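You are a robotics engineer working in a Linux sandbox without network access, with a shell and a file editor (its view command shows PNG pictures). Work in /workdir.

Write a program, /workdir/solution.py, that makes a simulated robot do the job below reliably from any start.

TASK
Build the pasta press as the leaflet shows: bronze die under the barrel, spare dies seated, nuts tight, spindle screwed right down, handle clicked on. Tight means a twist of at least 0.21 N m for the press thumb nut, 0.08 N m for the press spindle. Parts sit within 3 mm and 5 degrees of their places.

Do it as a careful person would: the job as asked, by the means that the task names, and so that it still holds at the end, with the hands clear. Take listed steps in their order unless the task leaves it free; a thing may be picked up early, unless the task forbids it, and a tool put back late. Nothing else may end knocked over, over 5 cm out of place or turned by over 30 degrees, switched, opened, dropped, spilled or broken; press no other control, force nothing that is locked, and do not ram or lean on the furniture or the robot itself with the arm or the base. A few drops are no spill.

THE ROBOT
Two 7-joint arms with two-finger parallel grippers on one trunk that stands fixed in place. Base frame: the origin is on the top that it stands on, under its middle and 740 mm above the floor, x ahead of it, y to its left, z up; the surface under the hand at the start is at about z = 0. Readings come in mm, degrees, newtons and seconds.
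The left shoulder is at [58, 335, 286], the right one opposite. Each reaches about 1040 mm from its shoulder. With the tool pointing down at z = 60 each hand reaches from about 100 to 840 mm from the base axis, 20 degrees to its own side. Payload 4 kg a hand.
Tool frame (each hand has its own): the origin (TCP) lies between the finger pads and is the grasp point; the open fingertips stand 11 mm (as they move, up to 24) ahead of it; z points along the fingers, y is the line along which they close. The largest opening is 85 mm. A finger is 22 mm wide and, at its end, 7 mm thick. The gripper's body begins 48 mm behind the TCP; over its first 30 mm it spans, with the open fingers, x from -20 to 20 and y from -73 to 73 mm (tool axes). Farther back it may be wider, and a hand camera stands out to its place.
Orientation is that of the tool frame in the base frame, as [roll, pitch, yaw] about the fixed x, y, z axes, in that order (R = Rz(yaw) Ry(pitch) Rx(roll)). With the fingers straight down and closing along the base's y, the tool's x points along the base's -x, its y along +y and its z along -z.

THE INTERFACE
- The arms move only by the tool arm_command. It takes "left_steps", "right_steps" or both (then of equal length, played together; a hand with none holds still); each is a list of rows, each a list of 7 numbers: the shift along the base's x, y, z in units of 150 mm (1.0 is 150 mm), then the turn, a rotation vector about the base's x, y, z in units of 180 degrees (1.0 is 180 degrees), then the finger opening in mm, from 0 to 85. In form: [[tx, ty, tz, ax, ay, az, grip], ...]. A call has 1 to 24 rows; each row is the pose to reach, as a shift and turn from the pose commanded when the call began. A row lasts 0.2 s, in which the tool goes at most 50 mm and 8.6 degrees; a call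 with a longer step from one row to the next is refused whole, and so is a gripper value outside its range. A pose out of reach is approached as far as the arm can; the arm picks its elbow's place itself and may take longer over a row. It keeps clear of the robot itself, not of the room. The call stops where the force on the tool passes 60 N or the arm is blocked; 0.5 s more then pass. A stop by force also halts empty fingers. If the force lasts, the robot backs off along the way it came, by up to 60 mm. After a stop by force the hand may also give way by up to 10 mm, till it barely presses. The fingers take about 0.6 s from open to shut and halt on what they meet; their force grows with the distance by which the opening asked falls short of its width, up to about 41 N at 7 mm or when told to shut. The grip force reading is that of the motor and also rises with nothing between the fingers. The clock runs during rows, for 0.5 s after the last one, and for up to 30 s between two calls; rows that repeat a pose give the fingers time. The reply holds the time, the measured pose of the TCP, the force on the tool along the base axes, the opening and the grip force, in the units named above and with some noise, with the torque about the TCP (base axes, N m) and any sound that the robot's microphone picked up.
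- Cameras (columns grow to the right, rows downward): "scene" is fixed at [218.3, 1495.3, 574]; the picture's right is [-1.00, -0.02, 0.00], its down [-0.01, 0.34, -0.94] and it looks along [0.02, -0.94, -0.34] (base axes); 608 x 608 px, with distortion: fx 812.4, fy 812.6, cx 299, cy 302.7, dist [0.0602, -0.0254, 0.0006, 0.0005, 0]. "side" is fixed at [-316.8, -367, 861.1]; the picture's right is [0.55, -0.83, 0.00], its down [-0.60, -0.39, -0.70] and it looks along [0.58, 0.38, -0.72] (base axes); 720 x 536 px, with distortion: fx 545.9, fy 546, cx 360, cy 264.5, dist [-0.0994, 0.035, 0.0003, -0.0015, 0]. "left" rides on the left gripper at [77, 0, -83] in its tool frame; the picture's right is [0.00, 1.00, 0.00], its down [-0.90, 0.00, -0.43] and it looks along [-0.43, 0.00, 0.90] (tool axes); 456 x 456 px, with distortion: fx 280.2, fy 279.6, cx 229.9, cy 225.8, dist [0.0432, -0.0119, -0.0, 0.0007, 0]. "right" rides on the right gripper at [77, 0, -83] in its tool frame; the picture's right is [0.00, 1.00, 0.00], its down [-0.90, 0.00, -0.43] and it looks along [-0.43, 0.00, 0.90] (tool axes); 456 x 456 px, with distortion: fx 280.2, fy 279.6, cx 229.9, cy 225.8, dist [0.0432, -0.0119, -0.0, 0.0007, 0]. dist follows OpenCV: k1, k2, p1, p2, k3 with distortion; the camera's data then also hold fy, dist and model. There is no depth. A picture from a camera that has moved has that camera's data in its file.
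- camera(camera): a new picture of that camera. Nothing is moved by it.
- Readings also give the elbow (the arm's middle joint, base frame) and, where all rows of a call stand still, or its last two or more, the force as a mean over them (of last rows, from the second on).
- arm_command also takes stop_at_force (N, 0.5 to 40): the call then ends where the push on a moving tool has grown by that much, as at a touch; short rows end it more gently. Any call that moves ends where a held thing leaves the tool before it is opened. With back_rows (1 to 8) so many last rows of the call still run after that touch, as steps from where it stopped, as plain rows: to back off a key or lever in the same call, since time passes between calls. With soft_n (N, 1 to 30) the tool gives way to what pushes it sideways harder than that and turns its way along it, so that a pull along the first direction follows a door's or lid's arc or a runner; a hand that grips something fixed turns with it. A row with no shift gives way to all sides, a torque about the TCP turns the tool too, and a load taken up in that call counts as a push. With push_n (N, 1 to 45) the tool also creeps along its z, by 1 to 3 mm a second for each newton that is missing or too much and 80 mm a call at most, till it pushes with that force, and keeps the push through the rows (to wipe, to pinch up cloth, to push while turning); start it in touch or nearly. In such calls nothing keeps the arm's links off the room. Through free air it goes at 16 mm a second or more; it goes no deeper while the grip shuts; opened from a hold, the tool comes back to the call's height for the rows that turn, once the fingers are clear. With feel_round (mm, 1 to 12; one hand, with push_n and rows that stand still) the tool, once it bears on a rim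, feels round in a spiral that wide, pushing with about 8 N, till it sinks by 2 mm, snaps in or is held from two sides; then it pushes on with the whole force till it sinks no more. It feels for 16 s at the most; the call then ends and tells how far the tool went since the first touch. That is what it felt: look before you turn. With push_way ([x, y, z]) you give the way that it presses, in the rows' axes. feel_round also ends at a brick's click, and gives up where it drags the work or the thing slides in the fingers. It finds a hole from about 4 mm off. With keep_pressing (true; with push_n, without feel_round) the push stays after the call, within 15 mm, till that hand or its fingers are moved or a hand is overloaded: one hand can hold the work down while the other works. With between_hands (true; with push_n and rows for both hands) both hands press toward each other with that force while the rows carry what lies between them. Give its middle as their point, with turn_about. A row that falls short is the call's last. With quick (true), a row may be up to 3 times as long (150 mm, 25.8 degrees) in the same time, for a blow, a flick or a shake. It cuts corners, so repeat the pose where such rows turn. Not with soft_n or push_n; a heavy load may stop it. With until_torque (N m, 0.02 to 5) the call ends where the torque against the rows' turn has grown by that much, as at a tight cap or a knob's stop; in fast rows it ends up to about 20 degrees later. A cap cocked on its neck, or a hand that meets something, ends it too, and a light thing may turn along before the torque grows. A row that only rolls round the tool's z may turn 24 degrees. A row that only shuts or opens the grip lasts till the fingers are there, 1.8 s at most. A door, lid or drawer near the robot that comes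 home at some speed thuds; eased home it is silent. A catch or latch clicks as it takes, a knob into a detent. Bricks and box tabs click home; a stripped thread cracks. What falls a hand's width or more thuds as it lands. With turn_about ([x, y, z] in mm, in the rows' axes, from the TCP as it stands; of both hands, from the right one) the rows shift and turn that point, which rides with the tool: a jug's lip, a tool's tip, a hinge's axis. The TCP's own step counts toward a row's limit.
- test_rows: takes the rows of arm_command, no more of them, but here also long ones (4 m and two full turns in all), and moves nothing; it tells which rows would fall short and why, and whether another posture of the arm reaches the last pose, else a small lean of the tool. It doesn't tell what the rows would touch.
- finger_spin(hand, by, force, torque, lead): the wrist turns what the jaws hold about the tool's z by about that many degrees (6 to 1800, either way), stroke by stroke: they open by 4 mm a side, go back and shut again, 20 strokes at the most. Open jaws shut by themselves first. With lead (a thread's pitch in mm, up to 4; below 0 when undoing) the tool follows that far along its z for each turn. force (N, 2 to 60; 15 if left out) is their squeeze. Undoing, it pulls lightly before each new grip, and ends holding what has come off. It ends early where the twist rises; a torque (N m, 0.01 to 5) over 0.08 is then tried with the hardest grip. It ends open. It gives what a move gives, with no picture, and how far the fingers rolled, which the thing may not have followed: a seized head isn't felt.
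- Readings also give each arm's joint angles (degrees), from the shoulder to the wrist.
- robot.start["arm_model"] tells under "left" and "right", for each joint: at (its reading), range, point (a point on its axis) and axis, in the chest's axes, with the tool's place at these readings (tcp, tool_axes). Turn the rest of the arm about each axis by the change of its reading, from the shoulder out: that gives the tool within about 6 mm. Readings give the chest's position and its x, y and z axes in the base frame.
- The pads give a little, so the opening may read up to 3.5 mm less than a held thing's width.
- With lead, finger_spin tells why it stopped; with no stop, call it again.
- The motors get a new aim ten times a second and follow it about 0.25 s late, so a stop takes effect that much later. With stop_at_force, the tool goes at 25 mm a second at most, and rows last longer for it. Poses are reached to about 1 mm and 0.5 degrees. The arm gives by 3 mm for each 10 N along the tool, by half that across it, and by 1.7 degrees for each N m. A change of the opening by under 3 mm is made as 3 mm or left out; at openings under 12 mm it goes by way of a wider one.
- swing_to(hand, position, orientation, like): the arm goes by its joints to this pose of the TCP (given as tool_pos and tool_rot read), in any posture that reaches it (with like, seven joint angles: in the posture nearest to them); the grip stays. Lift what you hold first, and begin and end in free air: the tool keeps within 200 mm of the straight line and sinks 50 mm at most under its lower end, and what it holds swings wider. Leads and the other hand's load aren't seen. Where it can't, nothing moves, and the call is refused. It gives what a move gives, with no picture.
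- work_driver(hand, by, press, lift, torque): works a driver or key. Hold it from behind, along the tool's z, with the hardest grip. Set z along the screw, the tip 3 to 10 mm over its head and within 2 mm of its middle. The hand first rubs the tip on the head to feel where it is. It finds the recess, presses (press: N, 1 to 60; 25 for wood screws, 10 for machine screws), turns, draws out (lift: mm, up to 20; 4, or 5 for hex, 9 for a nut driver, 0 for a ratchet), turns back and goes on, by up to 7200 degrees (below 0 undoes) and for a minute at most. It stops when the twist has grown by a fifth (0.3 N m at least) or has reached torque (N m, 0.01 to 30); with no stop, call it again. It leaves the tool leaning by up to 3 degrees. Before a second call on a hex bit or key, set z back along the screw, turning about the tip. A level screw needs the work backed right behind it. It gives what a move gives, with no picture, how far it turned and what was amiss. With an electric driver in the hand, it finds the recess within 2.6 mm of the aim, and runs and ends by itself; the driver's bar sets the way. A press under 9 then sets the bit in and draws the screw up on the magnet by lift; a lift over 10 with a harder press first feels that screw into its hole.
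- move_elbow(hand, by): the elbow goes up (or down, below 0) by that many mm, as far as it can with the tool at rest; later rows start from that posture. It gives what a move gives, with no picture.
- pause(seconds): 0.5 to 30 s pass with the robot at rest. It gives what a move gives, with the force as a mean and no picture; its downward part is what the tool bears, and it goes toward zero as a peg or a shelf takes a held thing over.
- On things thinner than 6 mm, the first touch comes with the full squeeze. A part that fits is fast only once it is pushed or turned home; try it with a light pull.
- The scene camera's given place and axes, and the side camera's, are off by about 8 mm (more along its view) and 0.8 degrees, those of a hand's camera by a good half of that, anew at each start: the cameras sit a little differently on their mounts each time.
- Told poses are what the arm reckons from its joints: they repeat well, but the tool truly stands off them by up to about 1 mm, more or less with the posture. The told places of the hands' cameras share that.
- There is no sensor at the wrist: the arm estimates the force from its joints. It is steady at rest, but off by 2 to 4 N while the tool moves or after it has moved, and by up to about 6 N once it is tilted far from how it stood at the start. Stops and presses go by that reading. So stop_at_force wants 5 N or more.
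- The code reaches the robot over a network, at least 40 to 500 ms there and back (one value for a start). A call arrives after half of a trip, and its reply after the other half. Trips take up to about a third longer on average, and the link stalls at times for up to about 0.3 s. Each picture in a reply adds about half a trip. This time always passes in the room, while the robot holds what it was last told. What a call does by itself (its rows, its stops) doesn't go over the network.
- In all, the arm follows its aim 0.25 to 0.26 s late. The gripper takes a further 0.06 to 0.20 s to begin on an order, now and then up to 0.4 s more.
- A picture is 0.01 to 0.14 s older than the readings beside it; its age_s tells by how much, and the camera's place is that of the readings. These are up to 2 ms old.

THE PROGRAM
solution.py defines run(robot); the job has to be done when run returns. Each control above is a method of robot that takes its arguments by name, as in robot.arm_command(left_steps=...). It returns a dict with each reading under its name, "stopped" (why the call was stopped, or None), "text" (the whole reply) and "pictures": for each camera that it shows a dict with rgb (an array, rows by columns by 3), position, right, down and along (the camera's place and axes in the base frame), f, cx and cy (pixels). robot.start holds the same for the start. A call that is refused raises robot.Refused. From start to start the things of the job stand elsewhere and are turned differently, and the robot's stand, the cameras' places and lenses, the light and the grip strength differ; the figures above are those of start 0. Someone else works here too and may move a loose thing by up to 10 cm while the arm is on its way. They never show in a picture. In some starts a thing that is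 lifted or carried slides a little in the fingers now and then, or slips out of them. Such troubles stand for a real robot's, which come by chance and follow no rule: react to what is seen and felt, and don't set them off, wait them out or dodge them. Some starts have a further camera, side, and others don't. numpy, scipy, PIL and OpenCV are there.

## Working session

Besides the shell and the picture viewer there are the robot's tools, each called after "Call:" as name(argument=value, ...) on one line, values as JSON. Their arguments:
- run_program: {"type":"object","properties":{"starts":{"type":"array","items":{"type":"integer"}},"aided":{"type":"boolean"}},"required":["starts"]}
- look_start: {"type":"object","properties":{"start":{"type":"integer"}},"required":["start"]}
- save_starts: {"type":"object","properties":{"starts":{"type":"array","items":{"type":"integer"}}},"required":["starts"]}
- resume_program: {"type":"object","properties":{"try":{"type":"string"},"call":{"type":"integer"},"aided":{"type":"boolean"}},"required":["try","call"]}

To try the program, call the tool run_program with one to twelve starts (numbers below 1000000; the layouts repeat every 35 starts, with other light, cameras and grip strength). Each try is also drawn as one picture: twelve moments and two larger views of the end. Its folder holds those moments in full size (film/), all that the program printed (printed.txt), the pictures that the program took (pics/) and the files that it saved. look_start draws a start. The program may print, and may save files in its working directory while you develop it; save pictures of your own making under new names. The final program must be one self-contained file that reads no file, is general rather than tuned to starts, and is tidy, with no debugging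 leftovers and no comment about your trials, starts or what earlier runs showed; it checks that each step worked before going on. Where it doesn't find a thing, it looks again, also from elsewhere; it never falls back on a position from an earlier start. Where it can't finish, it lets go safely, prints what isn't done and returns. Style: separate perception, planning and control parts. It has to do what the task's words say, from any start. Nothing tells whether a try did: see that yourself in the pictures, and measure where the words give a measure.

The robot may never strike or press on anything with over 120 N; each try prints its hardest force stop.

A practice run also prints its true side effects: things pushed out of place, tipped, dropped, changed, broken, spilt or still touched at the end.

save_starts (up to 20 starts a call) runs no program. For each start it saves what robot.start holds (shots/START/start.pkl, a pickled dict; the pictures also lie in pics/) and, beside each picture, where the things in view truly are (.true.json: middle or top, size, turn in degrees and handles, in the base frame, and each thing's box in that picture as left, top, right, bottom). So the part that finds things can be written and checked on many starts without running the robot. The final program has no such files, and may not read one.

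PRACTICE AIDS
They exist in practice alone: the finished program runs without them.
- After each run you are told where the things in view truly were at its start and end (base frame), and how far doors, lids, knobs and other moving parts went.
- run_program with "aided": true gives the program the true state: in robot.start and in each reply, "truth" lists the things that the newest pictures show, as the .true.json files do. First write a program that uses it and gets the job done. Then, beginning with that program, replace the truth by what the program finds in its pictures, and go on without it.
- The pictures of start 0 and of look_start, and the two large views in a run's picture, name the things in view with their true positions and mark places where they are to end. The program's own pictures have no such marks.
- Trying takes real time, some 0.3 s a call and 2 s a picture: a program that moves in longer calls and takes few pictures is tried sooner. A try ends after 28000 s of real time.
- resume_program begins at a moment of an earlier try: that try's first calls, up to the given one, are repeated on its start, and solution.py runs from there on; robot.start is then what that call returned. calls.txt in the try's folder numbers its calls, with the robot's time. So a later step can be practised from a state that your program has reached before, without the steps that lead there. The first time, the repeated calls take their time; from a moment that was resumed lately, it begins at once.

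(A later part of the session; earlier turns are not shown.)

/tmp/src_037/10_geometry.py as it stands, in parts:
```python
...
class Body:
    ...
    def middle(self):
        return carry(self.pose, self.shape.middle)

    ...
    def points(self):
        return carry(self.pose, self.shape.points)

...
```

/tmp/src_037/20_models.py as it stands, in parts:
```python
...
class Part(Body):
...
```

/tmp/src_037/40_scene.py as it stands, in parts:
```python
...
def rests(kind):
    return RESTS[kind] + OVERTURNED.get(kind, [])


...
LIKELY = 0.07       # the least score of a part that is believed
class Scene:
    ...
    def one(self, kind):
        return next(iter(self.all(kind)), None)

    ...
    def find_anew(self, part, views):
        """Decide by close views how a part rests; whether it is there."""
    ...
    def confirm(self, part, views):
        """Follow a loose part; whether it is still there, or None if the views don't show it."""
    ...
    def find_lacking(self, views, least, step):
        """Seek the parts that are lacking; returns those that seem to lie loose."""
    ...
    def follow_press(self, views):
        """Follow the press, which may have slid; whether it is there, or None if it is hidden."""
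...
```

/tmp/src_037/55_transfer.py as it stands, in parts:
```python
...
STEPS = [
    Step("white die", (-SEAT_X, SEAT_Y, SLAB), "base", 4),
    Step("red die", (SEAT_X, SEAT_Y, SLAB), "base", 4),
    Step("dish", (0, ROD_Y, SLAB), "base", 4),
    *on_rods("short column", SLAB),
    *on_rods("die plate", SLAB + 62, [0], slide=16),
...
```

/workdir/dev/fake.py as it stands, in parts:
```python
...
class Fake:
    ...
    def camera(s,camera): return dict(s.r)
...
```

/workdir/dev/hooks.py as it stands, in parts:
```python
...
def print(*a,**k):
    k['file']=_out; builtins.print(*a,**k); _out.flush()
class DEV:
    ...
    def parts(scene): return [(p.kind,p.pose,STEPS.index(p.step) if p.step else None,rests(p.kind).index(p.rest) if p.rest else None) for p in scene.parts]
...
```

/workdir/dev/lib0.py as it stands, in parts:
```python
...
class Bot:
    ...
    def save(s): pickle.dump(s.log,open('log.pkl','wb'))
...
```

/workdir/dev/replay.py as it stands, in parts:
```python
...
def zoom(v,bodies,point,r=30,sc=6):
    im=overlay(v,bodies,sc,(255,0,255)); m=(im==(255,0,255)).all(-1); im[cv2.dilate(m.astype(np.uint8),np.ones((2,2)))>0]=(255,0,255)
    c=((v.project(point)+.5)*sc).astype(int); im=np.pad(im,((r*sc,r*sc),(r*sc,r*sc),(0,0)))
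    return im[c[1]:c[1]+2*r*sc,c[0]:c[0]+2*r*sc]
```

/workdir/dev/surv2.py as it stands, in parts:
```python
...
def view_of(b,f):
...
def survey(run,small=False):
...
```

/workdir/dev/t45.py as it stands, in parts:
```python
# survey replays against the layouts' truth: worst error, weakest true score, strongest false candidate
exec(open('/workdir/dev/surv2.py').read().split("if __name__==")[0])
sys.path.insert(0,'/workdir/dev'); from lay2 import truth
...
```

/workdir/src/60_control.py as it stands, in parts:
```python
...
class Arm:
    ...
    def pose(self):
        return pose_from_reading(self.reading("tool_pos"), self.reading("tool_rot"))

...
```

View /workdir/view/a.png

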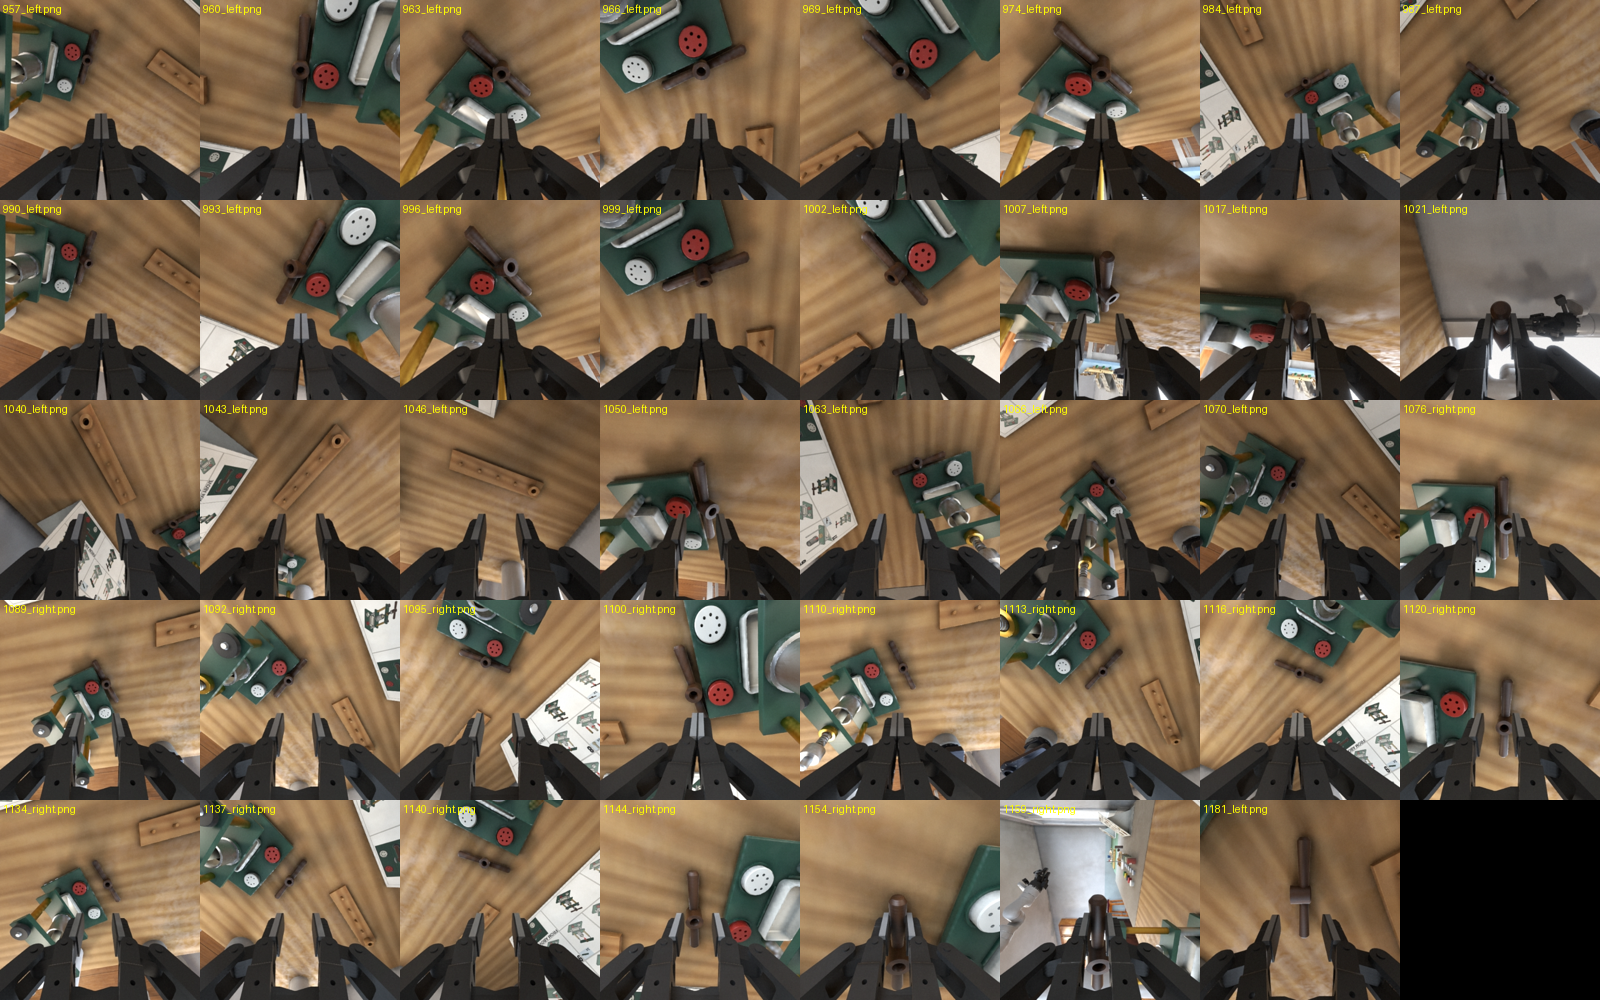

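```bash
cd /workdir && cat dev/build.py dev/run_drop.py dev/hooks.py; cat > solution.py <<'E'
def run(robot):
    s=robot.start
    print(s['text'][:900])
    r=robot.camera(camera='right')
    print([t for t in r.get('truth',[]) if 'handle' in t['name']])
    r=robot.camera(camera='scene')
    print([t for t in r.get('truth',[]) if 'handle' in t['name']])
    raise SystemExit('probe only')
E
```

```text
"""build.py RUNFILE [STATEFILE] [NAME=VALUE...] -> dev build;  build.py final -> the final program"""
import glob,sys,base64,zlib,pickle
src=''.join(open(f).read() for f in sorted(glob.glob('/workdir/src/*.py')))
if sys.argv[1]=='final':
    src=''.join(l for l in src.splitlines(True) if not l.rstrip().endswith('# dev'))
else:
    src+='\n\n'+open('/workdir/dev/hooks.py').read()+'\nRESUME=None\nLAST=99\n'
    for a in sys.argv[2:]:
        if '=' in a: src+=a+'\n'
        else:
            raw=open(a,'rb').read(); S=pickle.loads(raw); print('resume at call',S['calls'],'step',S['step'])
            src+='RESUME=%r\n'%base64.b64encode(zlib.compress(raw))
    src+=open(sys.argv[1]).read()
open('/workdir/solution.py','w').write(src)
def inject(b):
    rng=np.random.default_rng(int(abs(b.crew.link.robot.start['left_joint angles'][0]*100))+SEED+DEV.calls); hover=Carrier.hover; tried=set()
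    def dropping(self,arm,step):
        if step not in tried:
            tried.add(step)
            reach=self.crew.reacher(arm,arm.part).to_place(arm.grasp,step,self.scene.one('base'))
            way=reach and next(self.crew.router(arm).routes(arm.joints,reach.posture),None)
            if way and rng.random()<P:
                way=np.array([arm.joints]+way); tools=arm.kinematics.forward(way)[0]
                s=np.cumsum([0]+[distance(a,c)+1 for a,c in zip(tools,tools[1:])]); u=rng.random()*s[-1]; i=np.searchsorted(s,u)
                for j in way[1:i]: arm.swing(j)
                arm.swing(way[i-1]+(way[i]-way[i-1])*(u-s[i-1])/(s[i]-s[i-1]))
                print('  DROP',step.kind,(arm.pose@arm.hold.pose)[:3,3].round(),'share %.2f'%(u/s[-1]),'n',DEV.n)
                h,arm.hold=arm.hold,None; arm.grip(arm.grasp.width+12); arm.link.call('pause',seconds=1.0); arm.hold=h; arm.grip(0)
        return hover(self,arm,step)
    Carrier.hover=dropping
def run(robot):
    b,first=DEV.start(robot,RESUME); inject(b)
    try:
        try:
            if first is None: b.build()
            else:
                b.done=STEPS[:first]
                for i in range(first,min(LAST+1,len(STEPS))):
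                    DEV.save(b,i); b.persist(STEPS[i]); b.done.append(STEPS[i])
        except Trouble as t: print('Stopped:',t)
        b.finish()
    except Exception: traceback.print_exc(file=_out); traceback.print_exc(file=__import__('sys').stdout)
    finally: DEV.end(robot)
import pickle, time, traceback, os, base64, zlib
import builtins
_out=open('dev.txt','w')
def print(*a,**k):
    k['file']=_out; builtins.print(*a,**k); _out.flush()
class DEV:
    NAMES={'pasta press base':'base','catch dish':'dish','short press column':'short column','long press column':'long column','press barrel':'barrel','press piston':'piston','press bridge':'bridge','press thumb nut':'nut','press spindle':'spindle','press handle':'handle'}
    truth=[]; n=0; calls=0; log=[]; settles=[]; crew=None
    @staticmethod
    def snap(crew,arm,view):
        r=crew.link.readings; DEV.truth=r.get('truth') or []; DEV.n+=1
        if isinstance(DEV.truth,dict): DEV.truth=DEV.truth.get('things',[])
        DEV.log.append(dict(n=DEV.n,call=DEV.calls,hand=arm.name,picture=r['pictures'][arm.name],truth=DEV.truth,hold=(arm.hold.pose,arm.hold.error,arm.hold.quality) if arm.hold else None,held=crew.scene.parts.index(arm.part) if arm.part else None,
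            readings={k:v for k,v in r.items() if k not in('pictures','text','truth','arm_model')},parts=DEV.parts(crew.scene),mount=(arm.mount.correction,arm.mount.wood)))
    @staticmethod
    def parts(scene): return [(p.kind,p.pose,STEPS.index(p.step) if p.step else None,rests(p.kind).index(p.rest) if p.rest else None) for p in scene.parts]
    @staticmethod
    def error(part):
        T=[t for t in DEV.truth if DEV.NAMES.get(t['name'],t['name'])==part.kind]
        if not T: return ''
        t=min(T,key=lambda t:np.linalg.norm(part.middle-t['centre']))
        s='err'+str(np.round(part.middle-t['centre'],1))
        if part.kind in BARS+('base',): s+=' yaw%.1f'%(wrap(2*(yaw_of(part.pose)-t['yaw']))/2)
        if t['tilt']: s+=' tilt%s'%t['tilt']
        return s
    @staticmethod
    def draw(v,bodies,scale=2):
        im=cv2.resize(v.image.clip(0,255).astype(np.uint8),None,fx=scale,fy=scale,interpolation=cv2.INTER_CUBIC)
        bodies=list(bodies)+[p for p in DEV.crew.scene.all('base') if len(bodies)>1 and p not in bodies]
        for b in bodies:
            c=Contour(b,v,[o for o in bodies if o is not b])
            for p in c.pixels if len(c) else []:
                q=((p+.5)*scale-.5).round().astype(int); im[q[1]:q[1]+2,q[0]:q[0]+2]=(255,0,255)
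        cv2.imwrite('ov%03d.jpg'%DEV.n,im[...,::-1])
    @staticmethod
    def start(robot,RESUME=None):
        call=Link.call
        def counted(self,control,**a):
            try: r=call(self,control,**a)
            except Refusal as e:
                print('    REFUSED',control,e,{k:np.round(v,1).tolist() for k,v in a.items() if k in('like','position')},self.readings.get(a.get('hand','')+'_joint angles')); raise
            DEV.calls+=1
            if r.get('stopped') and ('stop_at_force' not in a or 'left the' in r['stopped']): print('    STOP',DEV.calls,control,r['stopped'][:120].replace('the commanded pose is now the measured one',''))
            for l in r['text'].split('\n'):
                if not l.startswith(('time_s','left_','right_','chest','stopped','truth')) and 'joints allow' not in l and not l.startswith(('fingers rolled','strokes')) and control!='camera' and l.strip(): print('    TEXT',l[:300])
            return r
        Link.call=counted
        if RESUME:
            S=pickle.loads(zlib.decompress(base64.b64decode(RESUME)))
            now=dict(robot.start); robot.start={**S['start'],**{k:v for k,v in now.items() if k!='pictures'}}
            for p in robot.start['pictures'].values(): p['rgb']=np.full((456,456,3),100,np.uint8)
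        b=Builder(robot); DEV.crew=b.crew
        if RESUME:
            DEV.calls,DEV.n=S['calls'],S['n']; b.scene.right_wall,b.scene.far_wall=S['walls']
            for k,pose,fitted,rest in S['parts']:
                p=Part(k,pose); p.step=None if fitted is None else STEPS[fitted]; p.rest=None if rest is None else rests(k)[rest]; b.scene.parts.append(p)
            for a in b.crew.arms: a.mount.correction,a.mount.wood,a.home,a.camera=S[a.name]
            b.crew.working={a for a in b.crew.arms if a.name in S['working']}
        return b,(S['step'] if RESUME else None)
    @staticmethod
    def save(b,step):
        st={k:v for k,v in b.crew.link.robot.start.items() if k not in('text','truth')}
        st['pictures']={h:{k:v for k,v in st['pictures'][h].items() if k!='rgb'} for h in('left','right')}
        S=dict(start=st,calls=DEV.calls,n=DEV.n,step=step,walls=(b.scene.right_wall,b.scene.far_wall),parts=DEV.parts(b.scene),working=[a.name for a in b.crew.working])
        for a in b.crew.arms: S[a.name]=(a.mount.correction,a.mount.wood,a.home,a.camera)
        pickle.dump(S,open('state%02d.pkl'%step,'wb'))
    @staticmethod
    def end(robot):
        builtins.print(''.join(open('dev.txt').readlines()[-1:])[:200])
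        pickle.dump(dict(log=DEV.log,start=robot.start),open('log.pkl','wb'))
```

Call:
resume_program(try="038_start140", call=1063, aided=true)

```text
start 140: the program crashed; ended at 2482 s after 2 calls; force stops 0; side effects: press handle is still touched; picture: runs/039_start140/film.png
truly, at the start (base frame, mm): pasta press base middle [279.0, 236.0, 110.0], turned 12.0 degrees; catch dish middle [451.0, 554.0, 12.0], turned -158.0 degrees; white die middle [172.0, 53.0, 8.0], turned 157.0 degrees; red die middle [276.0, -182.0, 8.0], turned 151.0 degrees; short press column middle [357.0, -165.0, 31.0], turned -69.0 degrees; long press column middle [435.0, -132.0, 60.0], turned -90.0 degrees; short press column middle [501.0, -102.0, 31.0], turned 87.0 degrees; long press column middle [435.0, -187.0, 60.0], turned -90.0 degrees; die plate middle [336.0, 416.0, 6.0], turned -145.0 degrees; bronze die middle [86.0, -100.0, 8.0], turned -117.0 degrees; press barrel middle [158.0, 520.0, 32.0], turned 127.0 degrees; press piston middle [630.0, -215.0, 38.0], turned 50.0 degrees; press bridge middle [510.0, 393.0, 11.0], turned -83.0 degrees; press thumb nut middle [254.0, -12.0, 8.0], turned -3.0 degrees; press thumb nut middle [342.0, -101.0, 8.0], turned -179.0 degrees; press spindle middle [435.0, -244.0, 52.0], turned -90.0 degrees
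truly, at the end (base frame, mm): pasta press base middle [279.0, 236.0, 110.0], turned 12.0 degrees; catch dish middle [274.0, 260.0, 28.0], turned 12.0 degrees; white die middle [240.0, 185.0, 24.0], turned -134.0 degrees; red die middle [335.0, 206.0, 24.0], turned -32.0 degrees; short press column middle [203.0, 246.0, 47.0], turned 68.0 degrees; long press column middle [204.0, 246.0, 140.0], turned 27.0 degrees; short press column middle [344.0, 275.0, 47.0], turned 69.0 degrees; long press column middle [344.0, 275.0, 140.0], turned 149.0 degrees; die plate middle [274.0, 261.0, 84.0], turned -168.0 degrees; bronze die middle [275.0, 261.0, 92.0], turned 151.0 degrees; press barrel middle [276.0, 261.0, 122.0], turned 50.0 degrees; press piston middle [275.0, 262.0, 137.0], turned 137.0 degrees; press bridge middle [275.0, 260.0, 201.0], turned 12.0 degrees; press thumb nut middle [344.0, 275.0, 209.0], turned 2.0 degrees; press thumb nut middle [203.0, 245.0, 209.0], turned 5.0 degrees; press spindle middle [275.0, 260.0, 223.0], turned -62.0 degrees
time_s: 2481.9
left_tool_pos: [344.9, 831.1, 593.1]
left_tool_rot: [179.5, -75.2, 60.6]
left_ft_force: [1.2, 0.4, -2.8]
left_mean force: [1.16, 0.39, -2.96]
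left_wrist_torque: [0.33, -0.14, -0.01]
left_finger_gap: 30.0
left_finger_force: 0.1
left_joint angles: [-55.4, -5.0, 5.0, 100.9, -0.9, 8.8, 1.2]
left_elbow: [35.0, 303.8, 704.9]
right_tool_pos: [374.9, 130.4, 41.5]
right_tool_rot: [-174.1, -4.2, 17.5]
right_ft_force: [-2.4, -1.3, 9.1]
right_mean force: [-2.18, -1.39, 7.25]
right_wrist_torque: [0.15, -0.26, -0.21]
right_finger_gap: 0.0
right_finger_force: 20.5
right_joint angles: [54.5, 46.3, 0.5, 90.3, -4.4, 36.6, -33.1]
right_elbow: [241.1, -85.1, 577.0]
right joints allow a turn about the tool's z of: [180.0, -260.0]
chest position: [0.2, -0.0, 285.9]
chest axes: [[1.0, 0.0, 0.0001], [0.0, 1.0, 0.0], [-0.0001, 0.0, 1.0]]
[]
[]
probe only
```

```bash
cd /workdir && cp dev/snap/solution_037.py solution.py && cat dev/anew.py | head -40; cat dev/run_flip.py; ls shots | tr '\n' ' '
```

```text
exec(open('/workdir/dev/replay.py').read())
def hyp(run,n0,kind,cnt=4):
    V=[at(run,n)[2] for n in range(n0,n0+cnt)]; b=at(run,n0)[0]; sc=b.scene
    part=min(sc.all(kind),key=lambda p:np.linalg.norm(V[0].project(p.middle)-228)); sc.parts.remove(part)
    xs,ys=part.middle[:2,None]+[-150,150]
    C=[c for floor in FLOORS for c in Plan(V,xs,ys,floor,True).candidates(kind,sc.parts,1)]
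    print(run,n0,kind,DEV.error(part))
    for c in sorted(C,key=lambda p:-p.score)[:4]:
        K=fit({c:ON_LEVEL*.01},V,sc.parts,(1.5,)); N=sum(map(len,K)); a=agreement(K)
        print('   rest',rests(kind).index(c.rest),'z',round(c.points[:,2].min()),'score %.2f q %.2f N %d'%(c.score,a,N),'ev',[round(N*(a-h)) for h in(.1,.2,.3)])
if __name__=='__main__':
  for a in sys.argv[1:]:
    p=a.split(':'); hyp(p[0],int(p[1]),p[2].replace('_',' '))
def run(robot):
    global laid_rest
    b,first=DEV.start(robot,RESUME); c=b.carrier; upright=laid_rest
    try:
        if first is None: b.scout.survey(); DEV.save(b,0)
        for kind in KINDS:
            step=[s for s in STEPS if s.kind==kind][0]
            print('FLIP',kind,b.crew.link.readings['time_s'],'call',DEV.calls)
            usual=GRIPS[kind]
            try:
                plan=c.plan(kind,usual,c.to_same_spot)
                if not plan:
                    plan=c.plan(kind,usual+SHIFTING_GRIPS[kind],c.to_free_spot); c.pick(*plan); c.put_down(plan[0])
                    plan=c.plan(kind,usual,c.to_same_spot)
                c.pick(*plan); part=plan[1]
                GRIPS[kind]=TURNING_GRIPS[kind]; laid_rest=lambda k:OVERTURNED[k][0]
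                try: c.put_down(c.hand_over(plan[0]))
                finally: GRIPS[kind]=usual; laid_rest=upright
                print('  overturned; n',DEV.n,'call',DEV.calls)
                b.scout.inspect(part)
                plan=c.plan(kind,TURNING_GRIPS[kind],c.to_same_spot)
                if not plan: raise Trouble('no turning plan')
                c.pick(*plan); part=plan[1]; c.put_down(c.hand_over(plan[0]))
                print('  upright; n',DEV.n,'call',DEV.calls)
                b.scout.inspect(part)
            except Trouble as t:
                print('TROUBLE',t)
                try: b.recover(step)
                except Trouble as t: print('TROUBLE again',t)
        b.finish()
    except Exception: traceback.print_exc(file=_out); traceback.print_exc(file=__import__('sys').stdout)
    finally: DEV.end(robot)
0 1 10 100 101 102 103 104 105 106 11 114 115 116 117 118 119 12 120 121 122 123 124 125 126 127 128 129 13 130 131 132 133 137 14 15 150 16 17 18 19 2 20 21 22 23 24 25 26 27 28 29 3 30 31 32 33 34 4 5 58 6 60 7 8 9 
```

Call:
save_starts(starts=[140])

```text
shots/140: start.pkl, pics/000_scene.true.json, pics/000_right.true.json, pics/000_left.true.json, pics/000_side.true.json
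```

```bash
cd /workdir && cat > dev/t49.py <<'E'
exec(open('/workdir/dev/surv2.py').read().split("if __name__==")[0])
RUN='038_start140'
with contextlib.redirect_stdout(io.StringIO()): b,views=survey(RUN)
sc=b.scene; base=sc.one('base'); sc.parts=[base,sc.one('leaflet')]
for st in STEPS[:-1]:
    p=Part(st.kind,base.pose@st.place); p.step=st; sc.parts.append(p)
V=lambda *ns:[view_of(b,glob.glob(f'/workdir/runs/{RUN}/pics/{n}_*.png')[0]) for n in ns]
def tell(p): print('   handle',p.middle.round(1),'rest',rests('handle').index(p.rest),'x',p.pose[:3,0].round(2),'z',p.pose[:3,2].round(2),'low',p.points[:,2].min().round(1))
rows=[]
for far,near in (((883,886,889),(892,896,900,903)),((918,921,924),(927,930,933,936)),((951,954,957),(960,963,966,969)),((984,987,990),(993,996,999,1002))):
    sc.parts=[p for p in sc.parts if p.kind!='handle']; vs=V(*far); sc.follow_press(vs)
    (p,)=sc.find_lacking(vs,LIKELY,STEPS[-1]); tell(p); vs=V(*near); sc.find_anew(p,vs); p=sc.one('handle'); tell(p)
    rows.append(np.hstack([zoom(v,[p],p.middle,95,2) for v in vs]))
for ns in ((1007,),(1050,),(1063,1066,1070),(1076,),(1089,1092,1095)):
    print(ns,sc.confirm(p,V(*ns))); tell(p)
Image.fromarray(np.vstack(rows)).save('/workdir/view/a.png')
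E
python3 dev/t49.py
```

```text
    q 0.55 3003    press [-0.9  1.4] -0.07 
    fitted handle 0.0 0 [0. 0.] -0.0  None
    found [('handle', array([355., 166.,  16.]), 0.39, '')] lacks []
   handle [354.7 165.6  15.5] rest 1 x [0.99 0.14 0.  ] z [ 0. -0. -1.] low 0.5
    anew [(1, 2, 10.5), (1, 2, 10.5), (1, 2, 10.5)] [355. 166.  17.] 
   handle [355.2 165.8  17.2] rest 1 x [0.99 0.13 0.  ] z [-0.    0.02 -1.  ] low 1.9
    q 0.5 3697    press [ 0.6 -0.1] -0.16 
    fitted handle 0.0 0 [0. 0.] -0.0  None
    found [('handle', array([336., 168.,  14.]), 0.28, '')] lacks []
   handle [336.4 168.2  14. ] rest 2 x [0.99 0.13 0.07] z [ 0.13 -0.99  0.  ] low 0.0
    anew [(2, 2, 6.5), (1, 4, 5.6), (2, -2, 7.0)] [337. 168.  15.] 
   handle [337.3 167.7  14.6] rest 2 x [0.99 0.12 0.06] z [ 0.1  -0.98  0.19] low -1.9
    q 0.49 3755    press [ 0.  -0.2] -0.01 
    fitted handle 0.0 0 [0. 0.] 0.0  None
    found [('handle', array([338., 163.,  16.]), 0.42, '')] lacks []
   handle [338.3 163.3  15.5] rest 1 x [0.98 0.22 0.  ] z [ 0. -0. -1.] low 0.5
    anew [(1, 0, 9.5), (1, 0, 9.5), (1, 2, 10.7)] [339. 163.  17.] 
   handle [338.5 163.2  17.1] rest 1 x [0.98 0.22 0.  ] z [-0.    0.02 -1.  ] low 2.0
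    q 0.48 3642    press [-0.   0.2] -0.04 
    fitted handle 0.0 0 [0. 0.] 0.0  None
    found [('handle', array([335., 168.,  16.]), 0.31, '')] lacks []
   handle [335.2 167.9  15.9] rest 3 x [0.98 0.18 0.08] z [ 0.18 -0.98 -0.01] low 1.3
    anew [(3, 1, 5.8), (2, 2, 6.2), (3, 3, 6.0)] [336. 168.  17.] 
   handle [335.6 168.   17.4] rest 2 x [0.98 0.17 0.07] z [ 0.17 -0.98 -0.1 ] low 2.3
    confirm handle 0.56 0.37 [-0.3 -0.9  0. ] 
(1007,) True
   handle [335.3 167.1  17.4] rest 2 x [0.98 0.17 0.07] z [ 0.18 -0.98 -0.1 ] low 2.3
    confirm handle 0.45 0.4 [ 1.7 -0.1  0. ] 
(1050,) True
   handle [336.8 167.   17.4] rest 2 x [0.99 0.16 0.07] z [ 0.16 -0.98 -0.1 ] low 2.3
(1063, 1066, 1070) True
   handle [335.  167.4  17.4] rest 2 x [0.98 0.2  0.07] z [ 0.21 -0.97 -0.1 ] low 2.3
    confirm handle 0.38 0.45 [ 1.  -1.3  0. ] 
(1076,) True
   handle [336.3 166.1  17.4] rest 2 x [0.97 0.23 0.07] z [ 0.23 -0.97 -0.1 ] low 2.3
(1089, 1092, 1095) True
   handle [336.  169.3  17.4] rest 2 x [0.94 0.32 0.07] z [ 0.33 -0.94 -0.1 ] low 2.3
```

View /workdir/view/a.png

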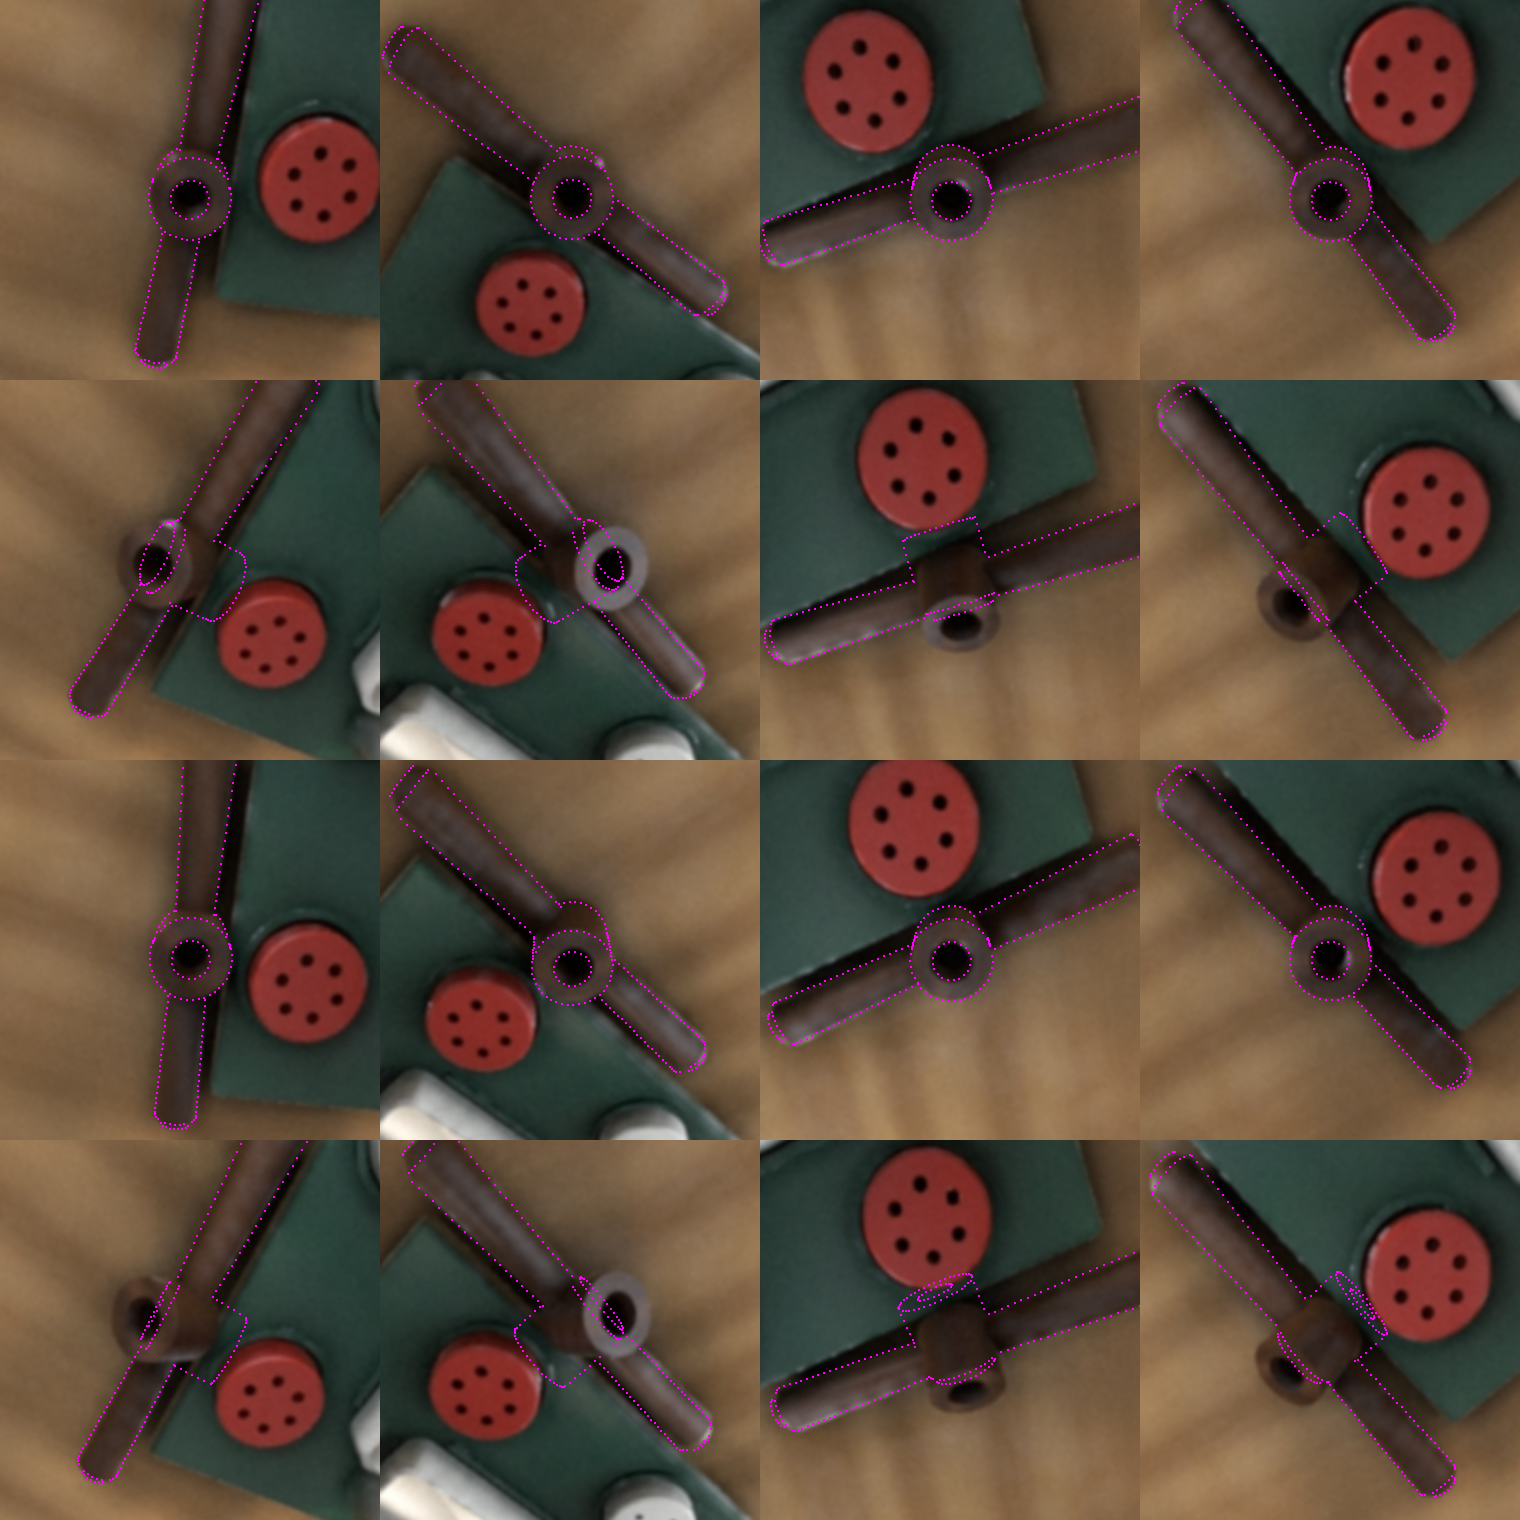

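```bash
cd /workdir; ls; cmp solution.py dev/snap/solution_037.py && echo same; wc -l solution.py src/*.py; python3 dev/lint.py
```

```text
dev
pics
runs
shots
solution.py
src
start0
view
same
  2639 solution.py
   265 src/10_geometry.py
   174 src/20_models.py
   254 src/30_camera.py
   548 src/40_scene.py
   277 src/50_planning.py
   327 src/55_transfer.py
   183 src/60_control.py
   100 src/65_crew.py
    85 src/70_scout.py
   467 src/80_builder.py
     9 src/90_run.py
  5328 total
never used ['_']
undefined ['refusal', 'trouble']
```

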